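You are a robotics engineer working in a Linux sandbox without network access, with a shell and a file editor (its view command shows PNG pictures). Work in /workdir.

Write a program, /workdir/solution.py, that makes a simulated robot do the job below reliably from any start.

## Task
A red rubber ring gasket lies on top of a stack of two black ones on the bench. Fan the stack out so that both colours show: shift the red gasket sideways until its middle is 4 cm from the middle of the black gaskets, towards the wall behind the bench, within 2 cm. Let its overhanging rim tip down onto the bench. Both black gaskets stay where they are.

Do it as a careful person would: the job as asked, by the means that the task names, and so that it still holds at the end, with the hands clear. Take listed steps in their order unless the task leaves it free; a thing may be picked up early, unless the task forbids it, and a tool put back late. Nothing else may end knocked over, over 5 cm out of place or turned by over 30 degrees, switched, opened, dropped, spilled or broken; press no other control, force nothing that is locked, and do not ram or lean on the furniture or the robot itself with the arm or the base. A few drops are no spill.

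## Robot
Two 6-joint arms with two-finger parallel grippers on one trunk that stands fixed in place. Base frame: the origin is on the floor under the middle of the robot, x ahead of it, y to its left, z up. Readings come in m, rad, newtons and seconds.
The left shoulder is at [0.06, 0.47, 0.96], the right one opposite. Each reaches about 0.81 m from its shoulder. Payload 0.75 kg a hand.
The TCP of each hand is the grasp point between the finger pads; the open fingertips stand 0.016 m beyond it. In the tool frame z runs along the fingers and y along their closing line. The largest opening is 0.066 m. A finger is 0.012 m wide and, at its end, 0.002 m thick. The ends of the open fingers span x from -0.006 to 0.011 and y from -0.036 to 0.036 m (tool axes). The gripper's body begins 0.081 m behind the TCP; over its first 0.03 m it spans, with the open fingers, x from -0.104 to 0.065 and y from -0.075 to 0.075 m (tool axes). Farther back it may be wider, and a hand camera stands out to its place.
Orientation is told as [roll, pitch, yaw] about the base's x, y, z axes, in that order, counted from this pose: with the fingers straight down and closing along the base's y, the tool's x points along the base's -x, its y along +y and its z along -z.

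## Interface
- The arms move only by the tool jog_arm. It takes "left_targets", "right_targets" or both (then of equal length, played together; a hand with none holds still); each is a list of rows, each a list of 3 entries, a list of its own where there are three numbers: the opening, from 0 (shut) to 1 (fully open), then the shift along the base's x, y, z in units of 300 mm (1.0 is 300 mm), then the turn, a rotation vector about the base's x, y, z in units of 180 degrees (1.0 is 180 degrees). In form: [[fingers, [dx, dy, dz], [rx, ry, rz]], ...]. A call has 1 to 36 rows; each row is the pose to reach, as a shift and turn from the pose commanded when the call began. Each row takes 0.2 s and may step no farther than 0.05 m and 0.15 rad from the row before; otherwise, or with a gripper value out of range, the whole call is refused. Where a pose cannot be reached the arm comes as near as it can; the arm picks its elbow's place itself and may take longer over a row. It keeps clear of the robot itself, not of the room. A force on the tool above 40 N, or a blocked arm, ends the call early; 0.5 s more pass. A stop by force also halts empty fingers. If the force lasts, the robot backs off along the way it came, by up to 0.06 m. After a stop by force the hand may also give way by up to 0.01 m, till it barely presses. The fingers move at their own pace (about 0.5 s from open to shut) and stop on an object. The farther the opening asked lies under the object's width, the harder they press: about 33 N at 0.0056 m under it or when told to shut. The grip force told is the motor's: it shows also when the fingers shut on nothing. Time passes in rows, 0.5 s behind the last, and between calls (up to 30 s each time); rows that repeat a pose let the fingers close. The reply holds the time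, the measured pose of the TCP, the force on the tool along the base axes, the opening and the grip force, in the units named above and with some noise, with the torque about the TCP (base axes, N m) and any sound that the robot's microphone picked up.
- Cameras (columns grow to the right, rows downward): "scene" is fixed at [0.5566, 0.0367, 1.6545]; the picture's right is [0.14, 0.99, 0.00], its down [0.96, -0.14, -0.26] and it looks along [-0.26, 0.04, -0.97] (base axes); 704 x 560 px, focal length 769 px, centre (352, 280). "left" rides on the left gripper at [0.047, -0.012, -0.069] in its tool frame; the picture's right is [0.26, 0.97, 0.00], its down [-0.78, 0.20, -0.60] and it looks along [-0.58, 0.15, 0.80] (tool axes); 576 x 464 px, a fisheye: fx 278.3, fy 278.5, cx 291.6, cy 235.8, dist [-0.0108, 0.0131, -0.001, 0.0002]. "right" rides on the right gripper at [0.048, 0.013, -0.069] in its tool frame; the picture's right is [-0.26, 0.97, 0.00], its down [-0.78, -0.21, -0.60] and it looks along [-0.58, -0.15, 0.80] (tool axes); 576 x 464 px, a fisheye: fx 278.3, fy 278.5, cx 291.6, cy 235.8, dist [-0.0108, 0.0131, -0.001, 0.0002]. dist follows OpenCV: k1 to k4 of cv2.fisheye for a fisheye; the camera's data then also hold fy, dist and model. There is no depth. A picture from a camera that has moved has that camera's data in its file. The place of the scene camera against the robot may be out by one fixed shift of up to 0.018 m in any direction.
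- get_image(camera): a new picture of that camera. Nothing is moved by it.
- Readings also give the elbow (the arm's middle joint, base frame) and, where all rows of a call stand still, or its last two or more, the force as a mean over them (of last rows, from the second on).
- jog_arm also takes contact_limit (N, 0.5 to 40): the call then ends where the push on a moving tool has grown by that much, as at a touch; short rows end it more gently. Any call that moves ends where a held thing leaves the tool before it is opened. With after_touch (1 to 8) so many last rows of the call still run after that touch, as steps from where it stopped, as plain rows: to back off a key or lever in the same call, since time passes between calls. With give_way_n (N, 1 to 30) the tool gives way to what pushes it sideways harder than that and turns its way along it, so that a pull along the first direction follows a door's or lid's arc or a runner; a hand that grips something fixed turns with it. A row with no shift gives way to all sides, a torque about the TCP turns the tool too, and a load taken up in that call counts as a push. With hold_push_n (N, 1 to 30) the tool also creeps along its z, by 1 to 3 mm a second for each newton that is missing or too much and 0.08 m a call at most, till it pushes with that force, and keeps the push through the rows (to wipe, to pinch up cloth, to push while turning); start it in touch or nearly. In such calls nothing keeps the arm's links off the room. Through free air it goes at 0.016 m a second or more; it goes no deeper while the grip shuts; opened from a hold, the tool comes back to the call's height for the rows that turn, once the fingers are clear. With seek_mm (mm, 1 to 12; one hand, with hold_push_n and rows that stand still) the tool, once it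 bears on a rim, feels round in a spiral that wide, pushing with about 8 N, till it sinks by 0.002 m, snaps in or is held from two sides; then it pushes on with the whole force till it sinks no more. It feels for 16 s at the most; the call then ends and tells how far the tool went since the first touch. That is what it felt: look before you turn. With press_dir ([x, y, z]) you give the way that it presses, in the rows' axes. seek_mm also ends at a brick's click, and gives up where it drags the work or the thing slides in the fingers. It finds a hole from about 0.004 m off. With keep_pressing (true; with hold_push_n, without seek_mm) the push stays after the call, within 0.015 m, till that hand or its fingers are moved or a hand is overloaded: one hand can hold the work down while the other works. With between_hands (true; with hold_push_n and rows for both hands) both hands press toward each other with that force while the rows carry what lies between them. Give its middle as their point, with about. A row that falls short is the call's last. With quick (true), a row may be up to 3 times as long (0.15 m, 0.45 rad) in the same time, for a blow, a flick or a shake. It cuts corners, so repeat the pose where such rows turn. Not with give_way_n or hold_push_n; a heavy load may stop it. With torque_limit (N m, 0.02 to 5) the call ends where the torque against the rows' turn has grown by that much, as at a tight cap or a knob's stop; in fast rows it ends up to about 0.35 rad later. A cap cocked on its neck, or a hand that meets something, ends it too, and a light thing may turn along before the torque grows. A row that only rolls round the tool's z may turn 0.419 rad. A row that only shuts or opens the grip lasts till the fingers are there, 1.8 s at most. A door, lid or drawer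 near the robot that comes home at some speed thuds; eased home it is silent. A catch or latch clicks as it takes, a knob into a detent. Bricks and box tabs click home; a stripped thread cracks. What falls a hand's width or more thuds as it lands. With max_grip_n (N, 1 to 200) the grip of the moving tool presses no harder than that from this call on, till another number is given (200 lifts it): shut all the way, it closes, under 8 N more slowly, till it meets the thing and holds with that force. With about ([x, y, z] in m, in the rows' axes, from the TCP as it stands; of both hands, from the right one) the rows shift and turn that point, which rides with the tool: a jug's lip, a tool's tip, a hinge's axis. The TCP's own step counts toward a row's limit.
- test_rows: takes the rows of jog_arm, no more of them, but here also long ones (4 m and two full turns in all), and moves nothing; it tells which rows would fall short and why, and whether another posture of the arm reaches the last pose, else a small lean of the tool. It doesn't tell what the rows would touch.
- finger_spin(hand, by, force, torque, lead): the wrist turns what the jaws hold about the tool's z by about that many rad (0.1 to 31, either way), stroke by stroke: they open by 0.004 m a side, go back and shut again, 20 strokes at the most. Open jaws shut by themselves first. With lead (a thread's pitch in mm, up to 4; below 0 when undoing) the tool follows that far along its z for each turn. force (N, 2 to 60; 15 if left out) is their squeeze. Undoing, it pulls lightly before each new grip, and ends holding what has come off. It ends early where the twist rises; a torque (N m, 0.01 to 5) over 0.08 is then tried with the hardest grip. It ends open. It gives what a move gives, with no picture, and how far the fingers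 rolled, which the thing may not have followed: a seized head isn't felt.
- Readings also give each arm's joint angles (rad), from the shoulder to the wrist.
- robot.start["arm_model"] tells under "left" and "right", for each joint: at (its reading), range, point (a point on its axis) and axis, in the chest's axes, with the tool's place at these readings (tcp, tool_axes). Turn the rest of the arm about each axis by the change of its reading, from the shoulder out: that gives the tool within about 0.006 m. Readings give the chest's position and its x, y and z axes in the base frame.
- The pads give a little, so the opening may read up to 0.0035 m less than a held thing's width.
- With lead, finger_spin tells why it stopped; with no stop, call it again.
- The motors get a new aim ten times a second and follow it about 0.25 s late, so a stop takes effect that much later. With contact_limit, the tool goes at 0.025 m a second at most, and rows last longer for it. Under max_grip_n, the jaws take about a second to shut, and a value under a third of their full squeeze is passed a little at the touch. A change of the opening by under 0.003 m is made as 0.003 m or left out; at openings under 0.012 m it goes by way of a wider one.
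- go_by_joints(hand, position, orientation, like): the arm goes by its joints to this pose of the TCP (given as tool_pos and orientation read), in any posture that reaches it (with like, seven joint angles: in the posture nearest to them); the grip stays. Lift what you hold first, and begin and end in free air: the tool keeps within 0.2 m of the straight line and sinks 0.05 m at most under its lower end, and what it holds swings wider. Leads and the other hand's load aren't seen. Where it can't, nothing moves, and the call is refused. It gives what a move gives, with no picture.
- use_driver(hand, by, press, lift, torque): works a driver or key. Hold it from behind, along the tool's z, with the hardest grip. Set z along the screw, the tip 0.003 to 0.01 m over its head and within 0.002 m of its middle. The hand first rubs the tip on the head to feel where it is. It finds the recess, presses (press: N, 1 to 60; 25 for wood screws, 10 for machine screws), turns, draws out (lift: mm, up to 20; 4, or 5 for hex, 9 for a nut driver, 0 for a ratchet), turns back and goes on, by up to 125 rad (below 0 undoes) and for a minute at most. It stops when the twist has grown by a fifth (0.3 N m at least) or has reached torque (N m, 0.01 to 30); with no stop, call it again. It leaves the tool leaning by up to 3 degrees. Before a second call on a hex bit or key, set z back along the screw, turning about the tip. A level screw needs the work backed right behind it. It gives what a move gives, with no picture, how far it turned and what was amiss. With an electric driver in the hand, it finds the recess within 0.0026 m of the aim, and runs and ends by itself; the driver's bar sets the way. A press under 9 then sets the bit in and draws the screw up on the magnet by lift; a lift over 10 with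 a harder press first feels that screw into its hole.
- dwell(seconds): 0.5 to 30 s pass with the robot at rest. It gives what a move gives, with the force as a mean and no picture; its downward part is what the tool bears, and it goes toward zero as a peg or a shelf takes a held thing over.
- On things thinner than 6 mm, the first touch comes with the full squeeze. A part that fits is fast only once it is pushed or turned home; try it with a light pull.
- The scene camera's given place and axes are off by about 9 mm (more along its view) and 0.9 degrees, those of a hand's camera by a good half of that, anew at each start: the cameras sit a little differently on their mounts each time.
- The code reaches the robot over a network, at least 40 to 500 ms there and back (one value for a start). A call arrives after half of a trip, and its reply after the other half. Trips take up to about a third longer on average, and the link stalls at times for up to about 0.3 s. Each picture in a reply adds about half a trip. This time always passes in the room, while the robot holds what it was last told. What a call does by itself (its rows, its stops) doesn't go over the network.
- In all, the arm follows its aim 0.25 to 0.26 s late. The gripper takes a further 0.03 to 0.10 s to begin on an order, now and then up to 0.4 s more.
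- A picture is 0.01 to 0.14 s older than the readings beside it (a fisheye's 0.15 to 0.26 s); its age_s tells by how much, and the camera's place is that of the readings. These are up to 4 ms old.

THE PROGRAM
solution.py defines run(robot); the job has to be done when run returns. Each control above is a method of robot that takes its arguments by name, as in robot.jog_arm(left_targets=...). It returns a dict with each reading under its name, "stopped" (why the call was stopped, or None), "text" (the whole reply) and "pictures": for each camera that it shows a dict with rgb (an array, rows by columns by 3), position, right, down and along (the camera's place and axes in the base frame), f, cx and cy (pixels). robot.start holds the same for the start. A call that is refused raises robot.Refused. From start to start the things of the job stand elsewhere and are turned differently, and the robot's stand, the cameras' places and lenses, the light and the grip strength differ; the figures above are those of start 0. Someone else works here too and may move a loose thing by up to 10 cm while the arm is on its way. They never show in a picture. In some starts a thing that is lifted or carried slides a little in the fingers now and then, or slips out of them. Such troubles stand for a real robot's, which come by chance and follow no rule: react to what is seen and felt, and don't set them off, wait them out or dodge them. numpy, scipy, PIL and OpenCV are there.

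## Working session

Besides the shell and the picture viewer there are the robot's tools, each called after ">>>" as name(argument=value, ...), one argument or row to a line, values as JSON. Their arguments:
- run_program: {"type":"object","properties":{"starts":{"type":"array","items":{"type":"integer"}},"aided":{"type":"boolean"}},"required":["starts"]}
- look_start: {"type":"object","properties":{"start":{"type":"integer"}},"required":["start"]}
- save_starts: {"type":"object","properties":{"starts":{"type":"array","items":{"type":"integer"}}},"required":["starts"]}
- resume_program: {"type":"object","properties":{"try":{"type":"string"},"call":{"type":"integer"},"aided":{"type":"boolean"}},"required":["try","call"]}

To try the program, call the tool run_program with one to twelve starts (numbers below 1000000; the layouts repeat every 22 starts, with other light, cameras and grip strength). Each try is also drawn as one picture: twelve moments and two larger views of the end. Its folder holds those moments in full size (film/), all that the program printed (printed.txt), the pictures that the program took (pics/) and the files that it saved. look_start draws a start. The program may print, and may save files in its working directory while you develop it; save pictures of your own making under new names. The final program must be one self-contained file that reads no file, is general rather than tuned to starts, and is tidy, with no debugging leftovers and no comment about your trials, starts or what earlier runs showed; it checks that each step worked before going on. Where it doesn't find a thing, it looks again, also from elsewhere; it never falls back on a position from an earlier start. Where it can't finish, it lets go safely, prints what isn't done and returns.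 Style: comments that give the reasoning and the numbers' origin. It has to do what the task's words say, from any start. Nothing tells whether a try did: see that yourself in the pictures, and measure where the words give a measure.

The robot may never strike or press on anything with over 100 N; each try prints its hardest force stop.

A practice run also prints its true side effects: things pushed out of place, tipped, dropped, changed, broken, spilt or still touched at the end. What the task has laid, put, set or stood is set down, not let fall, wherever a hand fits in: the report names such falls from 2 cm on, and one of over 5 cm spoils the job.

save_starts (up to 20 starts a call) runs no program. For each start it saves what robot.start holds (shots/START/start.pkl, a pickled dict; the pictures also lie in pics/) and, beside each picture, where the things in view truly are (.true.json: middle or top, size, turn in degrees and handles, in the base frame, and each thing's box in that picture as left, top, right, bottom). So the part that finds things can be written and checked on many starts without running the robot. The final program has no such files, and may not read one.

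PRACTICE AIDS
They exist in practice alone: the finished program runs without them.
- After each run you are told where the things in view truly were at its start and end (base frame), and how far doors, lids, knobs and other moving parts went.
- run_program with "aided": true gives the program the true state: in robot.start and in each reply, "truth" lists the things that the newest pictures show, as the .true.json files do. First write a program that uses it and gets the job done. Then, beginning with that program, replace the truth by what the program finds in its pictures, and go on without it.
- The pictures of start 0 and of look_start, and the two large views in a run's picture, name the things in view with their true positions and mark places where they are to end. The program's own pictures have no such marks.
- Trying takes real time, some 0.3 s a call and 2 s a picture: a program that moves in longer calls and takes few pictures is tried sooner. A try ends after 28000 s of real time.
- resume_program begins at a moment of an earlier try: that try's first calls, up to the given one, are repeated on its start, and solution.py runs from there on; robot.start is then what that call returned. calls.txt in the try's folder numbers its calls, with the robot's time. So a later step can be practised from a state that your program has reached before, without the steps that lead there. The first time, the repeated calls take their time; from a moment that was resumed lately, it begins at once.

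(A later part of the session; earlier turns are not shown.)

```bash
cd /workdir; cat > show.py <<'EOF'
import pickle,sys,numpy as np
np.set_printoptions(precision=1,suppress=True,linewidth=200,floatmode='fixed')
L=pickle.load(open(sys.argv[1]+'/log.pkl','rb'))
for t,qc,q,r in L:
    if 'time' in r: print('%-8s'%t,r['time'],' '.join('%5.1f'%v for v in (q-qc)*1000),'|',' '.join('%6.1f'%(v*1000) for v in r['left_tool_pos']),'|',*r['left_force'],'|',*r['left_moment'])
EOF
python3 show.py $(ls -d runs/*|tail -1)
```

```text
above    2.5   4.3   0.2   3.9   0.3  20.1   7.3 |  505.2  101.0 1029.1 | -17.0 12.7 -6.4 | 0.39 0.22 0.03
down     4.0   2.3  -8.3   1.5   2.3  11.9   2.2 |  506.7  100.5  975.5 | 3.7 -4.1 7.2 | 0.36 0.27 0.04
dwell    5.3   0.3  -8.3   3.5   2.3  11.9   2.2 |  506.6  100.6  975.0 | 2.6 -2.3 6.1 | 0.33 0.23 -0.02
dwell    6.4   0.3  -8.3   5.5   2.3  11.9   2.2 |  506.7  100.9  974.7 | 2.6 -2.0 6.3 | 0.33 0.25 0.01
dwell    7.7   0.3  -6.3   5.5   2.3  11.9   2.2 |  506.7  101.0  974.2 | 1.0 -1.3 5.6 | 0.34 0.24 -0.03
dwell    8.9   0.3  -6.3   5.5   2.3  11.9   2.2 |  506.4  101.1  973.6 | 1.0 -0.3 5.0 | 0.24 0.2 -0.01
dwell    10.1   0.3  -6.3   6.5   2.3  11.9   2.2 |  506.4  101.2  973.2 | -0.6 0.0 4.0 | 0.22 0.18 0.03
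dwell    11.2   0.3  -6.3   6.5   2.3  10.9   2.2 |  506.3  101.2  973.1 | 0.2 -0.8 4.4 | 0.21 0.17 0.02
dwell    12.4   0.3  -6.3   6.5   2.3  10.9   2.2 |  506.3  101.3  972.8 | -1.1 -0.1 3.4 | 0.23 0.17 -0.02
dwell    13.7   0.3  -4.3   6.5   2.3  10.9   2.2 |  506.4  101.4  972.3 | -1.6 0.9 2.7 | 0.2 0.14 0.02
dwell5   19.5   0.3  -4.3   8.5   2.3  10.9   2.2 |  506.2  101.2  971.1 | -2.4 2.6 2.2 | 0.15 0.08 -0.01
dwell5   25.2   0.3  -3.3   8.5   2.3  10.9   2.2 |  506.5  101.5  970.2 | -2.3 2.5 0.3 | 0.09 0.08 -0.02
dwell5   30.9   0.3  -1.3  10.5   3.3   8.9   2.2 |  506.5  101.5  969.7 | -2.8 1.3 1.7 | 0.11 0.05 -0.01
dwell5   36.6   0.3  -1.3  10.5   3.3   8.9   2.2 |  506.3  101.4  969.2 | -2.8 1.8 1.5 | 0.04 0.04 0.01
zero     37.6   0.3  -1.3  10.5   3.3   8.9   2.2 |  506.3  101.4  969.2 | -1.2 1.7 1.1 | 0.01 0.06 0.02
zero     38.5   0.3  -1.3  10.5   3.3   8.9   2.2 |  506.3  101.4  969.1 | -3.1 2.8 0.9 | 0.06 0.0 0.01
zero     39.4   0.3  -1.3  10.5   3.3   8.9   2.2 |  506.3  101.4  969.0 | -2.4 1.2 1.9 | 0.01 0.05 -0.02
zero     40.3   0.3  -1.3  10.5   3.3   8.9   2.2 |  506.3  101.4  968.9 | -3.1 1.9 1.4 | 0.04 0.01 0.04
zero     41.2   0.3   0.7  10.5   3.3   8.9   2.2 |  506.3  101.4  968.8 | -1.8 1.8 0.3 | 0.06 0.03 0.02
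zero     42.1   0.3   0.7  10.5   3.3   8.9   2.2 |  506.3  101.4  968.8 | -2.2 1.7 0.9 | 0.08 -0.01 0.0
zero     43.0   0.3   0.7  10.5   3.3   8.9   2.2 |  506.3  101.4  968.7 | -2.4 2.0 0.8 | 0.03 0.02 0.02
zero     44.0   0.3   0.7  10.5   3.3   8.9   2.2 |  506.2  101.4  968.3 | -1.7 1.2 1.8 | 0.06 0.01 0.03
zero20   48.8   0.3   0.7  10.5   3.3   8.9   2.2 |  506.3  101.4  968.0 | -1.2 1.6 0.6 | 0.03 0.03 0.01
zero20   53.8   0.3   0.7  10.5   3.3   8.9   2.2 |  506.6  101.4  967.7 | -1.4 1.7 0.4 | 0.01 0.0 0.05
zero20   58.8   0.3   2.7  10.5   3.3   8.9   2.2 |  506.6  101.4  967.4 | -1.3 1.1 1.3 | 0.04 0.02 0.01
zero20   63.7   0.3   2.7  10.5   3.3   8.9   2.2 |  506.4  101.5  967.3 | -1.2 1.0 0.4 | 0.01 0.0 0.0
grip     65.2   0.3   2.7  10.5  -1.7   6.9   2.2 |  506.9  101.9  967.2 | 4.7 -2.8 4.2 | 0.18 0.36 0.04
grip     66.8   0.3   2.7  10.5   3.3   6.9   0.2 |  506.4  101.4  967.0 | 1.9 -0.9 1.3 | 0.11 0.03 0.0
grip     68.3   0.3   2.7  10.5   0.3   6.9   0.2 |  506.7  101.9  966.8 | 2.6 -1.1 2.2 | 0.07 0.26 0.0
grip     69.8   0.3   2.7  10.5   5.3   6.9  -1.8 |  506.3  101.3  966.9 | -8.8 5.4 -3.5 | -0.16 -0.36 0.02
grip     71.3   0.3   2.7  10.5   0.3   6.9  -1.8 |  506.8  101.8  966.9 | 2.0 -1.2 2.6 | 0.07 0.25 -0.02
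up       72.2   0.3  12.6  21.4   0.3   0.0  -1.8 |  506.3  102.4  977.8 | -9.3 7.4 -7.3 | -0.17 -0.29 0.0
zero     73.2   0.3  12.6  17.4   0.3   4.0  -1.8 |  506.3  102.1  978.8 | -9.3 7.7 -7.7 | -0.21 -0.31 -0.01
zero     74.0   0.3  12.6  17.4   0.3   4.0  -1.8 |  506.4  102.0  979.2 | -6.9 6.2 -6.8 | -0.22 -0.31 0.0
zero     74.9   0.3  12.6  16.4   0.3   6.0  -1.8 |  506.4  101.9  979.7 | -7.0 4.6 -5.6 | -0.23 -0.3 0.0
zero     75.8   0.3  12.6  16.4   0.3   6.0  -1.8 |  506.5  101.8  980.0 | -5.2 4.6 -5.8 | -0.18 -0.35 -0.01
zero     76.8   0.3  10.6  14.4   0.3   6.0  -1.8 |  506.6  101.8  980.3 | -5.0 4.5 -5.4 | -0.18 -0.3 -0.04
zero     77.7   0.3  10.6  14.4   0.3   6.0  -1.8 |  506.6  101.7  980.6 | -4.6 3.4 -4.5 | -0.12 -0.27 -0.01
zero     78.6   0.3  10.6  14.4   0.3   6.0  -1.8 |  506.8  101.6  980.9 | -3.4 3.3 -4.2 | -0.15 -0.23 0.0
zero     79.5   0.3  10.6  14.4   0.3   6.0  -1.8 |  506.8  101.6  981.1 | -2.7 2.4 -3.9 | -0.14 -0.24 0.0
dwell5   85.2   0.3  10.6  10.4   0.3   7.0  -1.8 |  507.2  101.4  982.1 | -1.1 0.0 -2.5 | -0.08 -0.15 0.0
dwell5   90.9   0.3  10.6  10.4   0.3   7.0  -1.8 |  506.9  101.1  982.6 | 0.1 -0.6 -1.3 | -0.09 -0.16 -0.05
dwell5   96.6   0.3   8.6   9.4   0.3   7.0  -1.8 |  506.9  101.0  983.1 | 1.5 -0.1 -1.4 | -0.01 -0.12 -0.02
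dwell5   102.3   0.3   8.6   9.4   2.3   7.0  -1.8 |  507.0  100.9  983.7 | 1.0 -0.8 -1.5 | -0.04 -0.07 -0.03
slowdown 107.1   0.3   0.7  -3.5   2.3  13.9  -1.8 |  508.4  100.7  973.3 | 5.4 -4.6 6.6 | 0.35 0.26 -0.01
zero     108.0   0.3   0.7  -3.5   2.3  13.9  -1.8 |  508.3  100.7  972.9 | 4.0 -3.0 6.4 | 0.35 0.31 -0.03
zero     108.9   0.3   0.7  -1.5   2.3  13.9  -1.8 |  508.1  100.5  972.7 | 2.0 -3.6 5.8 | 0.26 0.18 0.01
zero     109.8   0.3   0.7  -1.5   2.3  13.9  -1.8 |  508.1  100.6  972.4 | 2.1 -2.7 5.7 | 0.27 0.18 0.01
zero     110.7   0.3   0.7  -1.5   2.3  13.9  -1.8 |  508.1  100.9  972.2 | 2.4 -2.2 4.3 | 0.26 0.16 0.02
zero     111.6   0.3   0.7  -0.5   2.3  11.9  -1.8 |  508.1  101.0  971.9 | 1.9 -2.7 3.6 | 0.21 0.17 0.01
zero     112.5   0.3   0.7  -0.5   2.3  11.9  -1.8 |  507.9  101.1  971.5 | 2.2 -2.2 4.4 | 0.15 0.14 -0.01
zero     113.4   0.3   0.7  -0.5   2.3  11.9  -1.8 |  507.9  101.2  971.3 | 1.2 -1.2 4.0 | 0.19 0.15 -0.02
zero     114.3   0.3   0.7  -0.5   2.3  11.9  -1.8 |  507.8  101.2  971.1 | 1.1 -0.2 2.8 | 0.19 0.12 -0.02
z-       116.2  -0.7   2.1   1.1   2.3  11.9  -1.8 |  508.1  101.0  970.1 | 6.5 -4.8 6.3 | 0.28 0.27 0.03
z-       118.2  -0.7   1.5   0.7   2.3  12.9  -1.8 |  507.8  101.1  969.2 | 6.7 -5.1 5.2 | 0.31 0.31 0.0
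z-       120.1  -0.7   0.9   1.4   2.3  10.8  -1.8 |  508.0  101.1  968.4 | 4.1 -3.3 4.4 | 0.27 0.2 0.05
z-       122.0  -0.7   0.3   1.1   2.3  10.8  -1.8 |  508.2  101.0  967.6 | 5.5 -4.9 5.1 | 0.33 0.31 0.0
z-       123.9  -0.7  -0.4   0.8   2.3  11.7  -2.8 |  508.2  101.3  967.0 | -2.7 1.3 2.7 | 0.19 0.13 0.02
z-       125.8  -0.7  -0.0   1.5   2.3  10.7  -2.8 |  508.2  101.3  966.0 | 4.7 -5.5 6.3 | 0.29 0.29 0.02
z-       127.7  -0.7  -0.7   3.2   2.3   8.7  -2.8 |  508.1  101.3  964.7 | 5.3 -5.0 5.8 | 0.3 0.3 0.0
z-       129.6  -0.7  -1.4   1.9   2.3  11.6  -2.8 |  508.1  101.4  963.9 | 1.5 -1.5 4.5 | 0.24 0.24 -0.03
z-       131.5  -0.7  -2.1  -0.3   2.3  11.5  -2.8 |  508.3  101.1  963.5 | 4.4 -3.7 6.1 | 0.28 0.31 -0.05
z-       133.4  -0.7  -0.8   1.4   2.3  12.5  -2.8 |  508.1  101.3  962.4 | 4.9 -4.4 6.4 | 0.23 0.24 0.02
z-       135.4  -0.7  -1.5   2.2   2.3  11.4  -2.8 |  507.8  101.6  960.9 | 6.1 -5.2 5.4 | 0.3 0.3 -0.02
z-       137.3  -0.7  -2.2   2.0   2.3  14.3  -2.8 |  507.7  101.7  960.4 | -2.2 1.4 3.2 | 0.27 0.33 -0.02
z-       139.2  -0.7  -2.9   1.8   2.3  14.2  -2.8 |  507.9  101.5  959.8 | 5.0 -4.1 5.4 | 0.26 0.32 -0.03
z-       141.2  -0.7  -1.7   2.6   2.3  10.1  -2.8 |  508.0  101.7  958.2 | 4.9 -4.5 6.1 | 0.31 0.28 0.0
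z-       143.1  -0.7  -2.4   6.5   2.3   8.1  -2.8 |  507.9  101.5  956.7 | 5.3 -5.2 5.3 | 0.29 0.3 -0.01
dwell5   148.8  -0.7  -2.4   7.5   2.3   8.1  -2.8 |  507.5  101.9  955.3 | -6.6 4.4 0.6 | -0.02 -0.09 -0.03
dwell5   154.5  -0.7  -0.4   7.5   2.3   8.1  -2.8 |  507.6  101.8  955.0 | -4.6 3.4 1.4 | -0.02 -0.05 -0.01
dwell5   160.2  -0.7   0.6   6.5   2.3   8.1  -2.8 |  507.8  101.8  954.5 | -3.6 2.8 0.5 | -0.01 -0.05 0.03
dwell5   165.9  -0.7   0.6   6.5   3.3   8.1  -2.8 |  507.8  101.8  954.1 | -2.4 2.5 0.6 | -0.01 -0.02 0.01
z+       167.8  -0.7   1.3   8.6   3.3   5.1  -2.8 |  507.8  101.9  953.9 | 0.5 -0.5 1.2 | -0.01 0.0 0.01
z+       169.7  -0.7   4.1  10.8   3.3   3.2  -2.8 |  507.7  101.9  953.9 | -8.5 7.1 -2.2 | -0.3 -0.33 0.0
z+       171.7  -0.7   4.8  11.0   3.3   2.3  -2.8 |  507.5  102.1  953.9 | -6.3 4.9 -1.5 | -0.14 -0.19 -0.01
z+       173.6  -0.7   5.5  13.2   3.3   3.4  -2.8 |  507.4  102.2  954.0 | -7.8 6.7 -2.5 | -0.2 -0.3 0.02
z+       175.4  -0.7   6.2  13.4   3.3   3.5  -2.8 |  507.0  102.2  954.2 | -8.0 6.1 -3.3 | -0.25 -0.32 -0.02
z+       177.3  -0.7   6.9  13.7   3.3   0.5  -2.8 |  507.2  102.1  954.5 | -6.5 5.5 -2.7 | -0.21 -0.27 0.0
z+       179.2  -0.7   7.6  15.9   3.3   1.6  -2.8 |  506.9  102.3  954.7 | -9.3 6.9 -4.8 | -0.28 -0.32 0.0
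z+       181.2  -0.7   8.3  15.2   3.3   5.7  -2.8 |  506.7  102.4  955.7 | -11.0 8.4 -5.6 | -0.23 -0.32 0.0
z+       183.1  -0.7   9.0  12.5   3.3   5.7  -2.8 |  506.8  102.5  956.7 | -10.2 9.7 -5.4 | -0.26 -0.31 0.02
z+       185.0  -0.7   9.6  12.8   3.3   2.7  -2.8 |  507.2  102.3  957.3 | -8.3 7.5 -5.1 | -0.24 -0.25 -0.05
z+       187.0  -0.7  10.3  13.1   3.3   4.8  -2.8 |  506.9  102.4  957.6 | -9.7 8.4 -5.4 | -0.33 -0.28 -0.01
z+       188.9  -0.7  10.9  12.4   3.3   5.8  -2.8 |  507.2  102.1  958.9 | -11.8 9.2 -5.8 | -0.25 -0.29 0.04
z+       190.8  -0.7  11.5  12.7   3.3   4.9  -2.8 |  507.2  101.9  959.5 | -7.5 6.7 -5.2 | -0.23 -0.28 0.0
z+       192.7  -0.7  12.1  13.1   3.3   2.9  -2.8 |  507.3  101.8  960.0 | -4.2 1.7 -3.8 | -0.18 -0.23 -0.02
z+       194.7  -0.7  12.7  13.5   3.3   5.9  -2.8 |  506.9  102.4  960.2 | -5.4 5.3 -4.9 | -0.24 -0.28 0.0
```

```bash
cd /workdir; python3 -c "
import pickle,numpy as np,cv2
L=pickle.load(open('runs/004_start0/log.pkl','rb'))
P=[r['pictures']['left'] for t,qc,q,r in L if r.get('pictures')]
def crop(im,x,y,h=30,z=6,gam=0.6):
    c=im[y-h//2:y+h*3//2,x-h:x+h,::-1]
    c=(255*(c/255.)**gam).astype(np.uint8)
    return cv2.resize(c,None,fx=z,fy=z,interpolation=cv2.INTER_CUBIC)
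row1=[crop(P[0]['rgb'],205,170),crop(P[0]['rgb'],371,207),crop(P[5]['rgb'],291,187),crop(P[3]['rgb'],256,180)]
rows=[np.hstack(row1)]
S=[pickle.load(open(f'shots/{s}/start.pkl','rb'))['pictures']['left']['rgb'] for s in (1,6,8,12)]
rows.append(np.hstack([crop(S[0],190,160),crop(S[0],376,203),crop(S[1],200,163),crop(S[1],401,212)]))
rows.append(np.hstack([crop(S[2],215,175),crop(S[2],378,214),crop(S[3],176,163),crop(S[3],372,208)]))
cv2.imwrite('m3.png',np.vstack(rows))
cv2.imwrite('m4.png',cv2.resize(P[-1]['rgb'][0:220,180:430,::-1],None,fx=5,fy=5,interpolation=cv2.INTER_CUBIC))
"
```

```text
(no output)
```

View /workdir/m3.png

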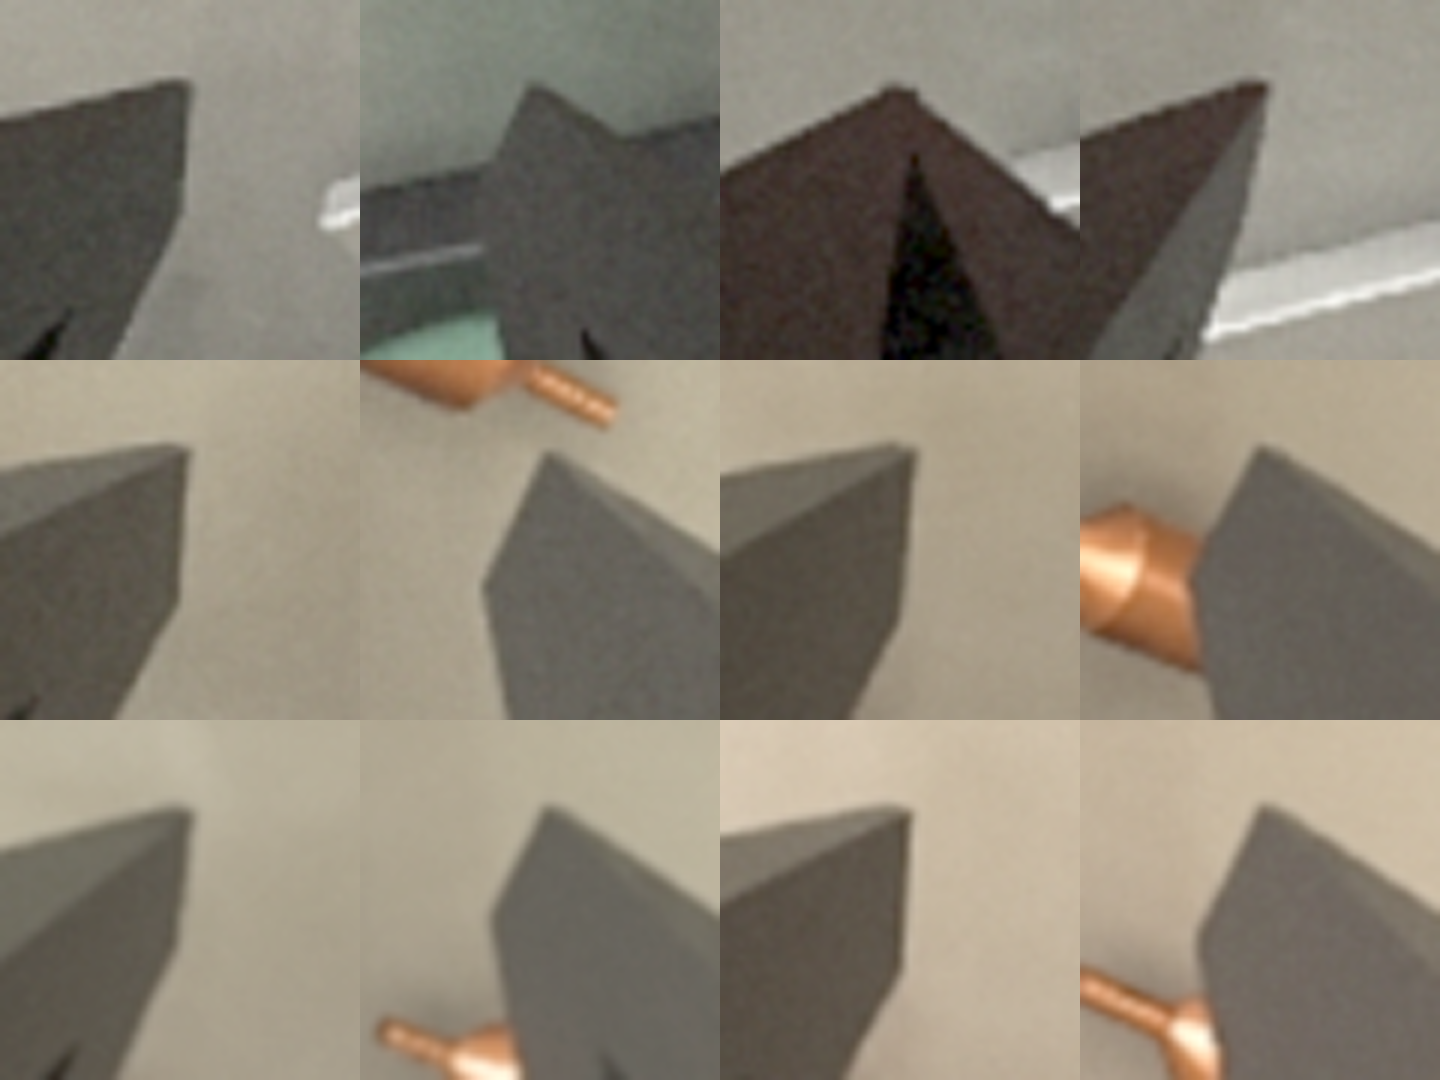

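View /workdir/m4.png

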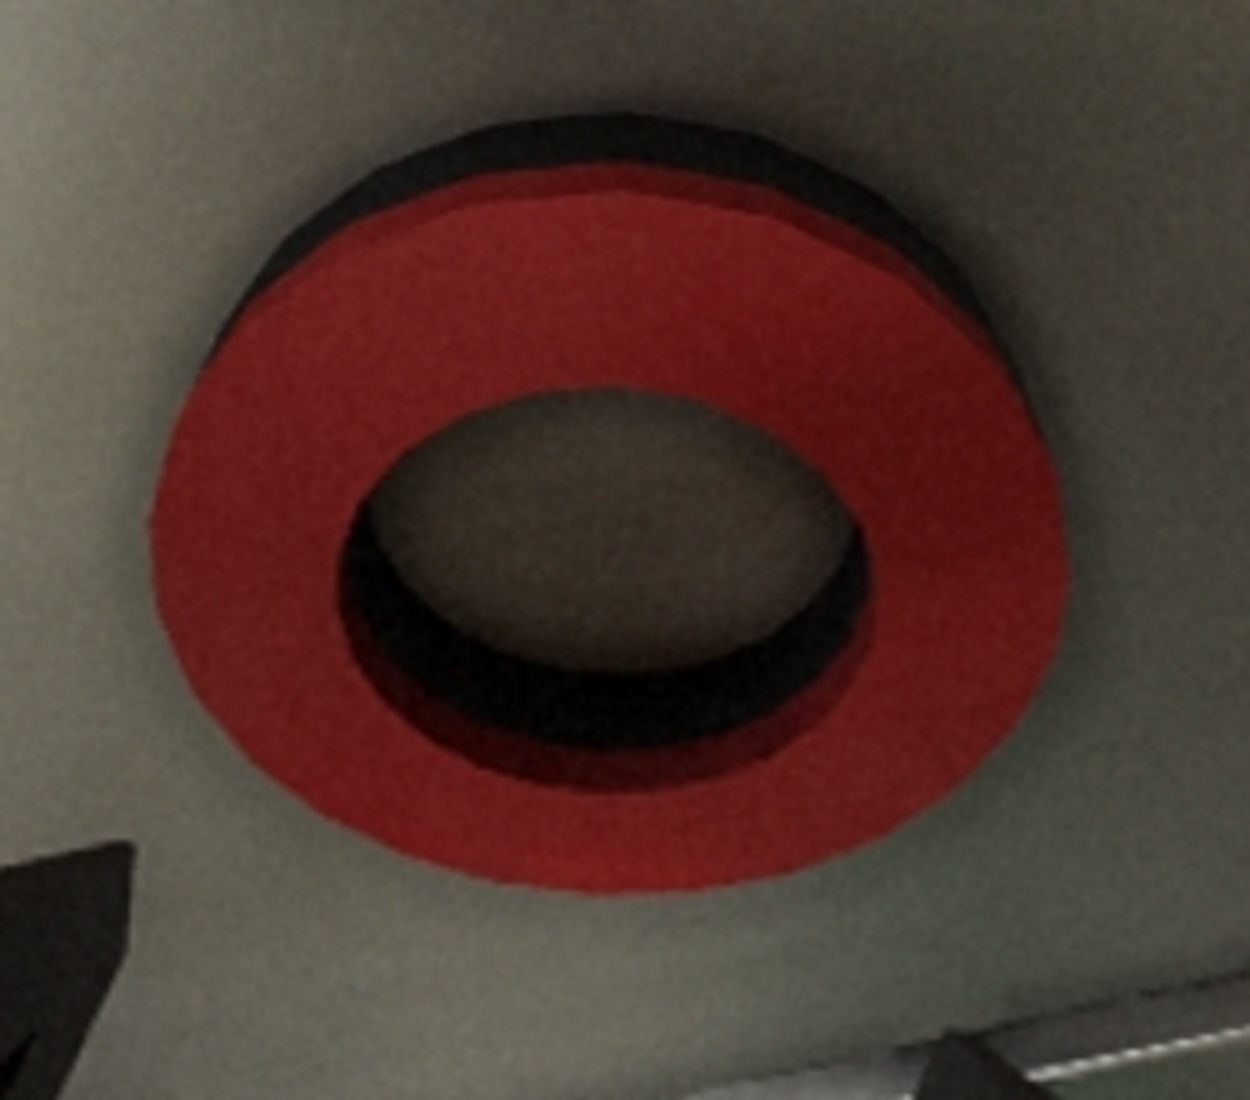

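```bash
cd /workdir; cat > vis.py <<'EOF'
import cv2
import numpy as np
from scipy.ndimage import map_coordinates
from scipy.optimize import least_squares
from scipy.spatial.transform import Rotation as Rot

R_OUT, R_IN, THICK = 0.034, 0.019, 0.005
UP=np.array([0,0,1.])
def unit(v):
    return v/np.linalg.norm(v,axis=-1,keepdims=True)

class View:
    def __init__(self, pic):
        self.rgb = np.asarray(pic["rgb"], np.float32)
        self.origin = np.array(pic["position"], float)
        self.axes = Rot.from_matrix(np.array([pic["right"], pic["down"], pic["along"]]).T).as_matrix()
        self.focal = np.array([pic["f"], pic.get("fy", pic["f"])])
        self.centre = np.array([pic["cx"], pic["cy"]])
        self.dist = np.array(pic["dist"]) if pic.get("model") == "fisheye" else None
    def _bend(self, a):
        return a*(1+sum(k*a**(2*i+2) for i,k in enumerate(self.dist)))
    def rays(self, px):
        xy = (np.asarray(px,float)-self.centre)/self.focal
        r = np.maximum(np.linalg.norm(xy,axis=-1,keepdims=True),1e-9)
        if self.dist is None:
            a = np.arctan(r)
        else:
            a = r.copy()
            for _ in range(5):
                a += r-self._bend(a)
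        return np.concatenate([xy/r*np.sin(a),np.cos(a)],-1)@self.axes.T
    def pixels(self, pts):
        q=(np.asarray(pts)-self.origin)@self.axes
        r=np.maximum(np.linalg.norm(q[...,:2],axis=-1,keepdims=True),1e-9)
        a=np.arctan2(r,q[...,2:])
        return self.centre+self.focal*q[...,:2]/r*(np.tan(a) if self.dist is None else self._bend(a))

def sample(img,px):
    return map_coordinates(img,[px[...,1],px[...,0]],order=1,mode="nearest")

def outline(img,mask,least):
    """sub-pixel points where img falls off at the border of mask"""
    cs,_=cv2.findContours(mask.astype(np.uint8),cv2.RETR_LIST,cv2.CHAIN_APPROX_NONE)
    cs=[c[:,0] for c in cs if len(c)>15]
    if not cs: return np.zeros((0,2)),np.zeros((0,2))
    px=np.vstack(cs).astype(float)
    sm=cv2.GaussianBlur(mask.astype(np.float32),(0,0),1.8)
    g=-np.stack([sample(cv2.Sobel(sm,cv2.CV_32F,1,0),px),sample(cv2.Sobel(sm,cv2.CV_32F,0,1),px)],-1)
    n=unit(g+1e-9)
    t=np.linspace(-3,3,25)
    img=cv2.GaussianBlur(img,(0,0),0.6)
    px=px+0.5*n
    for _ in range(2):
        prof=sample(img,px[:,None]+t[None,:,None]*n[:,None])
        hi,lo=prof[:,:3].mean(1),prof[:,-3:].mean(1)
        share=np.clip((prof-lo[:,None])/np.maximum(hi-lo,1e-3)[:,None],0,1)
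        px=px+((share.mean(1)-0.5)*6.25)[:,None]*n
    ok=hi-lo>least
    return px[ok],n[ok]

def red_mask(view):
    r,g,b=cv2.split(cv2.GaussianBlur(view.rgb,(0,0),1.0))
    return (r>2.0*g)&(r>1.7*b)&(r-g>18)

def red_outline(view,mask):
    r,g,b=cv2.split(view.rgb)
    return outline(r-(g+b)/2,mask,8)

def radii(view,rays,top,normal,thick):
    """distance from the ring's axis at which each ray passes its top and bottom plane"""
    out=[]
    for c in (top,top-thick*normal):
        s=((c-view.origin)@normal)/np.minimum(rays@normal,-0.02)
        out.append(np.linalg.norm(view.origin+s[:,None]*rays-c,axis=1))
    return np.array(out)

def fit_ring(view,px,n,top,normal,thick,tilt=True,gates=(12,6,3,1.5,1.0),R=(R_OUT,R_IN)):
    r0,r1,r2=view.rays(px),view.rays(px+n),view.rays(px+n[:,::-1]*[1,-1])
    side=np.linalg.svd(normal[None])[2][1:]
    def pose(x):
        return top+x[:3],unit(normal+x[3:]@side) if tilt else normal
    def beyond(x,rays,outer):
        rho=radii(view,rays,*pose(x),thick)
        return np.where(outer,rho.min(0)-R[0],R[1]-rho.max(0))
    x=np.zeros(5 if tilt else 3)
    for gate in gates:
        outer=(radii(view,r1,*pose(x),thick)-radii(view,r0,*pose(x),thick)).mean(0)>0
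        e=beyond(x,r0,outer)
        across,along=beyond(x,r1,outer)-e,beyond(x,r2,outer)-e
        scale=np.hypot(across,along)+1e-9
        ok=(across>0.85*scale)&(np.abs(e)<2*gate*scale)
        if ok.sum()<30: return None
        x=least_squares(lambda x:beyond(x,r0[ok],outer[ok])/scale[ok],x,loss="cauchy",f_scale=gate/2,x_scale=[1e-3]*3+[1e-2]*(len(x)-3),max_nfev=20).x
    res=beyond(x,r0,outer)/scale
    return dict(top=pose(x)[0],normal=pose(x)[1],ok=ok,res=res,outer=outer,rms=np.sqrt(np.mean(res[ok]**2)))

def find_red(view,**k):
    mask=red_mask(view)
    cnt,lab,stats,_=cv2.connectedComponentsWithStats(mask.astype(np.uint8))
    best=None
    for i in np.argsort(-stats[1:,4])[:5]+1:
        if stats[i,4]<300: break
        px,n=red_outline(view,lab==i)
        if len(px)<60: continue
        rays=view.rays(px)
        if rays[:,2].max()>-0.1: continue
        flat=rays[:,:2]/-rays[:,2:]
        (u,v),rad=cv2.minEnclosingCircle((flat*1000).astype(np.float32))
        h=R_OUT/(rad/1000)
        top=view.origin+h*np.array([u/1000,v/1000,-1])
        f=fit_ring(view,px,n,top,UP,THICK,**k)
        if f and (best is None or f['ok'].sum()>best['ok'].sum()):
            best=f; f['px']=px
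    return best
EOF
cat > t1.py <<'EOF'
import pickle,json,time
from vis import *
np.set_printoptions(precision=2,suppress=True,linewidth=200)
E=[]
for s in range(20):
    d=pickle.load(open(f'shots/{s}/start.pkl','rb'))
    c=np.array(json.load(open(f'shots/{s}/pics/000_scene.true.json'))['things'][0]['centre']);c[2]=.915
    t=time.time();f=find_red(View(d['pictures']['scene']),tilt=False,gates=(4,2,1))
    print(s,(f['top']-c)*1000,f['ok'].sum(),len(f['ok']),round(f['rms'],2),f['res'][f['ok']&f['outer']].mean().round(2),f['res'][f['ok']&~f['outer']].mean().round(2),round(time.time()-t,2)); E.append(f['top']-c)
print(np.mean(E,0)*1000,np.std(E,0)*1000)
L=pickle.load(open('runs/004_start0/log.pkl','rb'))
for t,qc,q,r in L:
    if r.get('pictures'):
        v=View(r['pictures']['left']);f=find_red(v)
        print(t,v.origin*1000,f['top']*1000,np.degrees(f['normal'][:2]),f['ok'].sum(),len(f['ok']),round(f['rms'],2),f['res'][f['ok']&f['outer']].mean().round(2),f['res'][f['ok']&~f['outer']].mean().round(2))
EOF
python3 t1.py
```

```text
0 [ -3.67  -7.57 -15.98] 315 315 0.65 -0.07 -1.04 0.31
1 [  1.64   8.46 -17.3 ] 321 321 0.89 -0.07 -1.44 0.18
2 [24.28 -2.15 -1.59] 281 281 0.64 -0.1 -1.0 0.12
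3 [ -0.67 -11.41   7.46] 315 315 0.71 -0.07 -1.13 0.1
4 [-17.42 -18.78 -14.28] 293 293 0.45 -0.08 -0.71 0.08
5 [ -0.14 -17.72 -20.07] 310 310 0.82 -0.08 -1.32 0.06
6 [ -8.64 -13.75  -2.77] 321 321 0.65 -0.07 -1.05 0.05
7 [16.89  7.41 -5.38] 317 317 0.48 -0.08 -0.77 0.08
8 [ -5.   -12.7  -20.24] 303 303 0.42 -0.09 -0.67 0.1
9 [ 25.3  -15.73  -4.88] 318 318 0.79 -0.08 -1.25 0.08
10 [  0.16 -12.16  -7.58] 309 309 0.5 -0.08 -0.81 0.09
11 [  7.15 -25.48   8.71] 328 328 0.83 -0.07 -1.33 0.07
12 [ -1.96 -14.9  -19.75] 297 297 0.55 -0.08 -0.86 0.12
13 [11.79 -3.64 -1.02] 326 326 0.56 -0.08 -0.89 0.07
14 [ 11.45  -2.41 -13.71] 313 313 0.47 -0.09 -0.75 0.07
15 [ 4.99 14.39 14.6 ] 315 315 0.56 -0.08 -0.88 0.07
16 [16.21  0.53  1.33] 315 315 0.6 -0.08 -0.97 0.09
17 [ 26.4  -12.04  15.17] 329 329 0.62 -0.07 -1.0 0.08
18 [  1.64 -19.99 -16.31] 290 290 0.57 -0.07 -0.91 0.13
19 [  2.44 -13.97  -0.13] 284 284 0.6 -0.09 -0.95 0.12
[ 5.64 -8.68 -5.69] [11.44 10.15 11.1 ]
img [ 441.5  136.7 1069. ] [515.56  84.28 908.46] [1.85 2.96] 421 440 0.86 -0.06 -1.48
img [ 458.   124.4 1013.2] [515.79  88.41 909.22] [1.93 2.96] 563 635 0.91 -0.04 -1.67
g0.7 [ 458.   125.2 1011.8] [515.94  88.62 909.05] [1.89 3.07] 569 637 0.91 -0.05 -1.67
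g0.4 [ 458.7  124.8 1011. ] [516.15  88.55 909.33] [1.95 3.07] 572 643 0.92 -0.05 -1.69
g0.2 [ 458.6  124.7 1010.6] [516.19  88.48 909.46] [1.95 3.03] 573 645 0.93 -0.05 -1.71
g0 [ 458.6  124.9 1008.5] [516.27  88.78 909.17] [1.9  3.08] 588 651 0.94 -0.05 -1.7
g0.4 [ 458.6  125.  1007.9] [516.42  88.79 909.13] [1.88 3.07] 582 652 0.93 -0.04 -1.71
g1 [ 458.5  125.1 1007.5] [516.42  88.85 909.16] [1.92 3.11] 585 651 0.95 -0.04 -1.73
j0 [ 465.5  133.6 1007.4] [517.14  88.59 910.04] [1.8  3.29] 579 659 0.94 -0.06 -1.74
j0 [ 452.1  118.3 1006.8] [515.54  89.18 908.44] [1.89 2.97] 583 644 0.92 -0.05 -1.66
j0 [ 458.3  126.2 1006.4] [516.72  89.36 908.84] [1.82 3.11] 582 653 0.92 -0.05 -1.68
j1 [ 458.5  126.  1007.8] [516.21  88.99 909.52] [1.94 3.1 ] 582 651 0.94 -0.05 -1.72
j1 [458.3 126.5 994.3] [515.68  90.45 906.35] [2.27 2.8 ] 602 687 0.92 -0.04 -1.74
j1 [458.8 125.6 996.8] [516.61  89.6  909.09] [1.85 3.12] 613 689 0.94 -0.05 -1.74
j2 [ 463.4  122.2 1007.7] [516.11  88.54 909.75] [2.21 2.98] 536 677 0.8 -0.02 -1.71
j2 [456.  128.5 990.1] [517.15  90.14 908.76] [1.83 3.05] 616 689 0.93 -0.05 -1.73
j2 [458.7 126.1 998.7] [516.68  89.43 909.47] [1.86 3.13] 603 681 0.93 -0.04 -1.72
j4 [ 463.7  122.8 1002.1] [516.05  89.44 909.63] [2.37 2.93] 543 699 0.77 -0.02 -1.7
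j4 [455.3 128.5 999.5] [516.57  89.64 908.61] [1.83 3.01] 590 654 0.91 -0.05 -1.66
j4 [ 459.2  125.6 1002.5] [516.81  89.37 909.15] [1.77 2.97] 586 668 0.91 -0.04 -1.71
img [459.7 124.9 990.1] [516.98  89.56 909.29] [1.96 3.14] 609 721 0.9 -0.03 -1.78
```

```bash
cd /workdir; cat > t1.py <<'EOF'
import pickle,json,time
from vis import *
np.set_printoptions(precision=2,suppress=True,linewidth=200)
L=pickle.load(open('runs/004_start0/log.pkl','rb'))
for RR in ((0.0338,0.01975),(0.0338,0.0199)):
  print(RR)
  E=[];B=[]
  for s in range(20):
    d=pickle.load(open(f'shots/{s}/start.pkl','rb'))
    c=np.array(json.load(open(f'shots/{s}/pics/000_scene.true.json'))['things'][0]['centre']);c[2]=.915
    f=find_red(View(d['pictures']['scene']),tilt=False,gates=(4,2,1),R=RR)
    E.append(f['top']-c);B.append(f['res'][f['ok']&~f['outer']].mean())
  print(np.mean(E,0)*1000,np.std(E,0)*1000,np.array(B))
  for t,qc,q,r in [l for l in L if l[3].get('pictures')][::4]:
        v=View(r['pictures']['left']);f=find_red(v,R=RR)
        print(t,v.origin*1000,f['top']*1000,np.degrees(f['normal'][:2]),f['ok'].sum(),len(f['ok']),round(f['rms'],2),f['res'][f['ok']&f['outer']].mean().round(2),f['res'][f['ok']&~f['outer']].mean().round(2))
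im=cv2.resize(r['pictures']['left']['rgb'][0:220,180:430,::-1],None,fx=5,fy=5,interpolation=cv2.INTER_CUBIC)
c=f['px'].mean(0)
for p,e,o in zip(f['px'],f['res'],f['outer']):
    q=((p-[180,0]+.5)*5); n=unit(p-c)*(1 if o else -1)
    cv2.line(im,tuple(q.astype(int)),tuple((q+n*e*50).astype(int)),(0,255,0),1)
cv2.imwrite('m4.png',im)
EOF
python3 t1.py
```

```text
(0.0338, 0.01975)
[ 5.56 -8.54 -2.45] [11.39  9.98 11.18] [-0.16 -0.51 -0.24 -0.23  0.07 -0.43 -0.15  0.08  0.12 -0.35  0.03 -0.4  -0.05 -0.    0.09 -0.02 -0.1  -0.09 -0.11 -0.18]
img [ 441.5  136.7 1069. ] [515.14  84.62 909.44] [1.97 3.19] 440 440 0.35 -0.07 -0.37
g0.2 [ 458.6  124.7 1010.6] [515.85  88.75 910.13] [2.23 3.19] 645 645 0.33 -0.05 -0.21
j0 [ 465.5  133.6 1007.4] [516.83  88.88 910.71] [2.06 3.3 ] 658 659 0.37 -0.06 -0.25
j1 [458.3 126.5 994.3] [515.34  90.7  906.98] [2.56 2.84] 681 687 0.32 -0.03 -0.17
j2 [458.7 126.1 998.7] [516.33  89.69 910.09] [2.14 3.15] 676 681 0.32 -0.03 -0.16
img [459.7 124.9 990.1] [516.65  89.8  909.85] [2.16 3.16] 713 721 0.33 -0.03 -0.17
(0.0338, 0.0199)
[ 5.58 -8.56 -3.14] [11.39 10.01 11.18] [-0.02 -0.36 -0.12 -0.1   0.19 -0.29 -0.01  0.22  0.26 -0.21  0.16 -0.25  0.07  0.14  0.22  0.12  0.04  0.05  0.02 -0.05]
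img [ 441.5  136.7 1069. ] [515.16  84.61 909.5 ] [2.24 3.11] 440 440 0.28 -0.03 -0.2
g0.2 [ 458.6  124.7 1010.6] [515.86  88.73 910.19] [2.49 3.07] 645 645 0.29 0.01 0.02
j0 [ 465.5  133.6 1007.4] [516.85  88.86 910.77] [2.31 3.14] 659 659 0.33 0.01 -0.03
j1 [458.3 126.5 994.3] [515.35  90.68 907.03] [2.79 2.73] 686 687 0.34 0.04 0.04
j2 [458.7 126.1 998.7] [516.34  89.67 910.15] [2.37 3.03] 677 681 0.31 0.04 0.07
img [459.7 124.9 990.1] [516.65  89.78 909.91] [2.38 3.06] 717 721 0.34 0.04 0.05
```

View /workdir/m4.png

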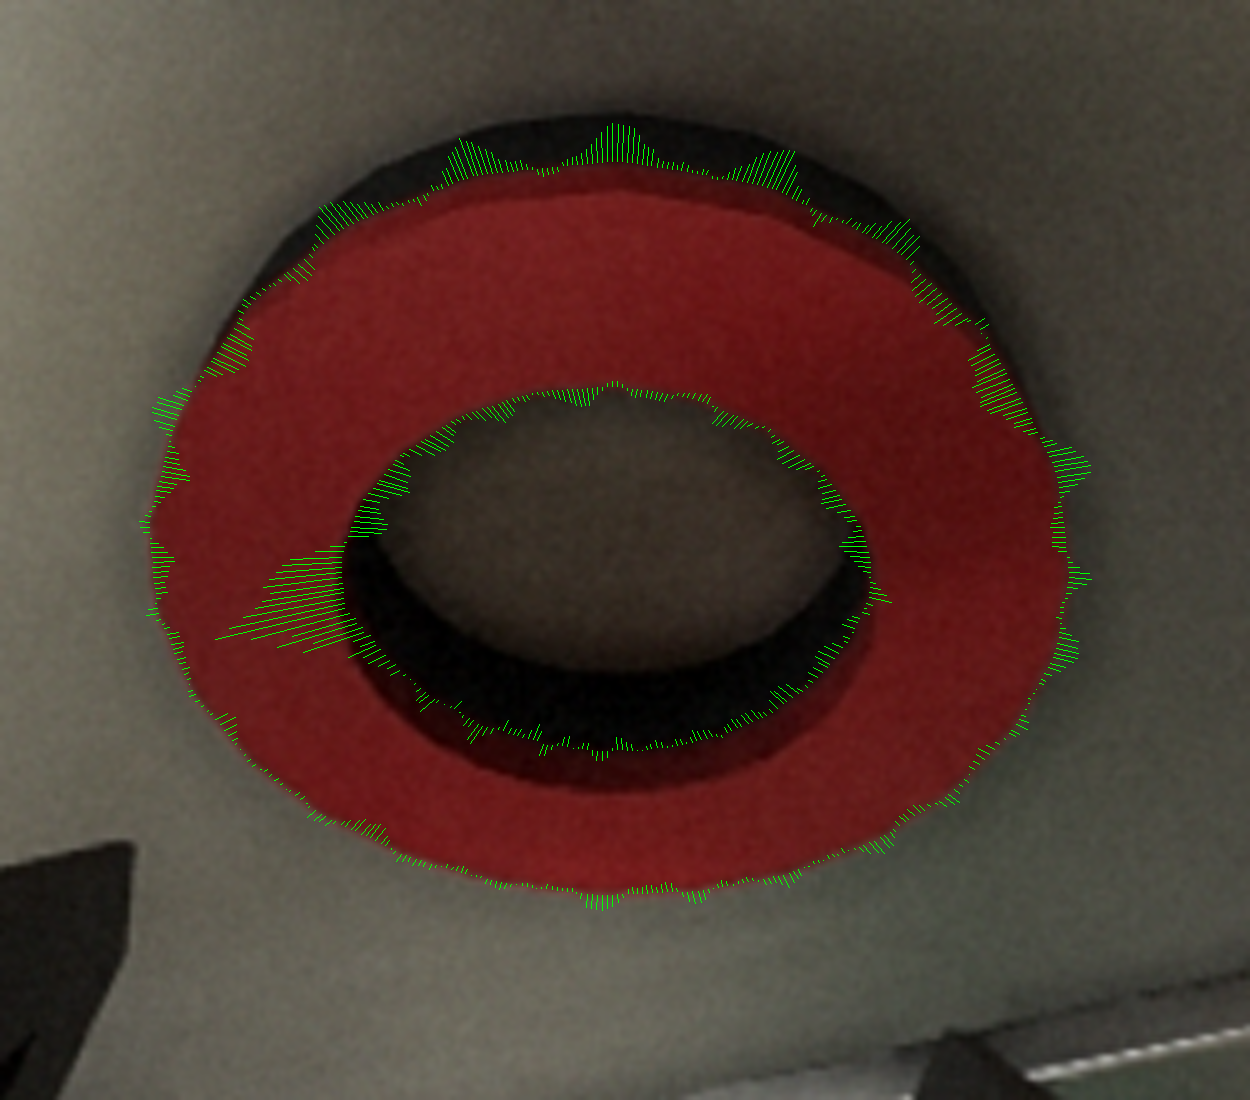

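```bash
cd /workdir; sed -i 's/^R_OUT, R_IN, THICK = .*/R_OUT, R_IN, THICK = 0.0338, 0.0199, 0.005/' vis.py; cat >> vis.py <<'EOF'

def finger_corner(view, tcp, tool, side, gap):
    """ray to the near corner of one finger's end edge; side = +-1 along tool y"""
    def at(x,y,z): return view.pixels(tcp+tool@[x,side*(gap/2+y),z])
    tip=at(0.006,0,0.016)
    down,out=unit(at(-0.004,0,0.016)-tip),unit(at(0.006,0.002,0.016)-tip)
    grey=view.rgb[...,1]
    smooth=cv2.GaussianBlur(grey,(0,0),1.0)
    v,u=np.indices(grey.shape)
    near=np.hypot(u-tip[0],v-tip[1])<60
    lo,hi=np.percentile(smooth[near],[5,70])
    dark=near&(smooth<(lo+hi)/2)
    cnt,lab,stats,_=cv2.connectedComponentsWithStats(dark.astype(np.uint8))
    if cnt<2: return None
    best=None
    for i in np.argsort(-stats[1:,4])[:2]+1:
        px,n=outline(-grey,lab==i,15)
        if len(px)<40: continue
        # frame: a along the end edge, b along the closing line
        ab=np.linalg.solve(np.array([down,out]).T,(px-tip).T).T
        first=np.argmin(ab[:,0]+0.3*ab[:,1])
        ab0=ab[first]; rel=ab-ab0
        edge=(rel[:,0]>4)&(rel[:,0]<14)&(np.abs(rel[:,1])<6)&(n@out<-0.7)
        if edge.sum()<7: continue
        line=np.polyfit(rel[edge,0],rel[edge,1],1)
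        rms=np.std(rel[edge,1]-np.polyval(line,rel[edge,0]))
        top=np.sort(rel[(np.abs(rel[:,0])<3)&(np.abs(rel[:,1])<4),0])[:2].mean()
        c=ab0+[top,np.polyval(line,top)]
        return tip+c[0]*down+c[1]*out,line[0],rms,c
EOF
cat > t2.py <<'EOF'
import pickle,json,time
from vis import *
np.set_printoptions(precision=2,suppress=True,linewidth=200)
R0=np.diag([-1.,1,-1])
def pose(r): return np.array(r['left_tool_pos']),Rot.from_euler('xyz',r['left_orientation']).as_matrix()@R0
def do(tag,pic,r):
    v=View(pic);p,R=pose(r);w=r['left_gripper_width']
    cs=[finger_corner(v,p,R,s,w) for s in (-1,1)]
    if any(c is None for c in cs): print(tag,'none');return None
    a,b=[v.rays(c[0])@R for c in cs]
    A=np.array([b,-a]).T
    s,res,*_=np.linalg.lstsq(A,[0,w,0],rcond=None)
    mid=(s[0]*b+s[1]*a)/2+(v.origin-p)@R
    print(tag,w,cs[0][0],cs[1][0],np.array([cs[0][1],cs[1][1],cs[0][2],cs[1][2]]),'mid',mid*1000,'miss',np.round(np.sqrt(res)*1000,2),'cam',(v.origin-p)@R*1000)
    return cs
ims=[]
for s in range(20):
    d=pickle.load(open(f'shots/{s}/start.pkl','rb'))
    cs=do(s,d['pictures']['left'],d)
    if cs:
      for c in cs:
        x,y=c[0].astype(int);im=cv2.resize(d['pictures']['left']['rgb'][y-12:y+24,x-18:x+18,::-1],None,fx=5,fy=5,interpolation=cv2.INTER_CUBIC)
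        cv2.circle(im,tuple(((c[0]-[x-18,y-12]+.5)*5).astype(int)),2,(0,255,0),-1);ims.append(im)
ims+=[ims[0]*0]*(40-len(ims))
cv2.imwrite('m4.png',np.vstack([np.hstack(ims[i*8:i*8+8]) for i in range(5)]))
L=pickle.load(open('runs/004_start0/log.pkl','rb'))
for t,qc,q,r in L[:20]:
    if r.get('pictures'): do(t,r['pictures']['left'],last)
    else: last=r
EOF
python3 t2.py
```

```text
0 0.0661 [206.53 168.34] [368.7 205.2] [-0.03  0.02  0.03  0.05] mid [ 0.99 -0.91 27.5 ] miss [0.4] cam [ 47.18 -12.85 -68.48]
1 0.0661 [191.29 159.31] [376.28 202.82] [-0.02  0.02  0.08  0.03] mid [ 9.11 -4.01 15.59] miss [0.03] cam [ 47.72 -12.62 -68.76]
2 0.0659 [213.7  164.39] [391.24 207.66] [-0.   -0.02  0.1   0.03] mid [ 8.18  3.69 16.75] miss [0.06] cam [ 47.69 -12.51 -69.36]
3 none
4 0.0659 [202.84 171.6 ] [397.57 220.1 ] [-0.03 -0.03  0.02  0.07] mid [9.21 2.18 6.73] miss [0.66] cam [ 47.76 -12.91 -69.36]
5 0.066 [181.39 131.55] [384.99 180.23] [-0.01  0.04  0.04  0.07] mid [21.34 -7.67 11.74] miss [0.03] cam [ 49.04 -13.29 -67.88]
6 0.066 [202.41 162.29] [400.22 210.8 ] [-0.01 -0.04  0.04  0.03] mid [12.66  1.52  7.64] miss [0.01] cam [ 47.89 -13.01 -69.01]
7 none
8 0.0661 [216.8  174.48] [378.33 212.7 ] [-0.01 -0.01  0.04  0.02] mid [-0.01  3.62 26.44] miss [0.03] cam [ 47.25 -12.58 -67.99]
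9 0.066 [206.56 162.68] [381.33 205.05] [ 0.03 -0.01  0.06  0.03] mid [ 6.7   0.65 19.8 ] miss [0.2] cam [ 47.32 -12.61 -68.75]
10 0.0659 [195.45 160.68] [370.21 201.43] [-0.02  0.03  0.03  0.02] mid [ 6.62 -4.23 20.58] miss [0.05] cam [ 47.78 -12.96 -68.83]
11 0.066 [191.07 156.06] [391.13 204.12] [-0.03  0.02  0.04  0.03] mid [13.88 -2.39  8.33] miss [0.01] cam [ 48.12 -12.75 -68.97]
12 0.066 [177.5  162.78] [371.47 206.45] [-0.05  0.03  0.01  0.03] mid [ 9.68 -7.28 10.41] miss [0.27] cam [ 48.09 -12.58 -69.28]
13 0.066 [207.81 165.41] [382.6  207.17] [-0.    0.02  0.03  0.03] mid [ 6.54  1.09 19.19] miss [0.11] cam [ 47.88 -12.48 -68.98]
14 0.0659 [206.22 174.07] [381.28 215.35] [-0.    0.    0.06  0.04] mid [ 3.81  1.5  17.17] miss [0.05] cam [ 47.7  -12.51 -69.16]
15 0.066 [212.72 161.02] [382.37 203.09] [0.   0.   0.04 0.06] mid [ 6.62  1.92 21.98] miss [0.49] cam [ 47.59 -12.74 -69.51]
16 0.066 [195.63 154.27] [382.42 198.42] [-0.04  0.02  0.02  0.02] mid [11.24 -2.58 15.03] miss [0.24] cam [ 47.32 -12.47 -69.08]
17 0.066 [193.66 169.91] [381.33 214.08] [-0.02  0.01  0.05  0.03] mid [ 6.67 -1.8  11.74] miss [0.31] cam [ 47.42 -12.64 -69.12]
18 none
19 0.0659 [202.88 162.91] [395.48 208.41] [-0.02 -0.05  0.05  0.15] mid [11.32  1.38 10.18] miss [0.41] cam [ 47.8  -12.67 -68.99]
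img none
img 0.0661 [206.5  168.35] [368.83 205.13] [-0.02  0.02  0.04  0.08] mid [ 1.33 -0.73 27.57] miss [0.45] cam [ 47.4  -12.55 -68.38]
g0.7 0.046 [232.23 173.29] [347.05 198.3 ] [0.01 0.02 0.08 0.06] mid [ 1.68 -0.52 27.83] miss [0.72] cam [ 47.63 -12.47 -68.26]
g0.4 0.0258 [256.85 178.42] [323.79 193.77] [-0.08 -0.09  0.12  0.49] mid [ 2.53 -0.81 24.72] miss [0.14] cam [ 47.25 -12.41 -68.28]
g0.2 0.0129 [274.05 182.13] [306.71 189.66] [-0.01  0.03  0.05  0.11] mid [ 1.24 -0.59 27.41] miss [0.06] cam [ 47.14 -12.49 -68.31]
g0 none
g0.4 0.0258 [257.04 178.4 ] [322.69 193.44] [-0.06  0.05  0.1   0.06] mid [ 1.67 -0.58 26.65] miss [0.14] cam [ 47.13 -12.35 -68.31]
g1 0.0661 [206.61 168.36] [368.81 205.22] [-0.02  0.01  0.04  0.06] mid [ 1.09 -0.39 27.69] miss [0.47] cam [ 47.22 -12.21 -68.32]
```

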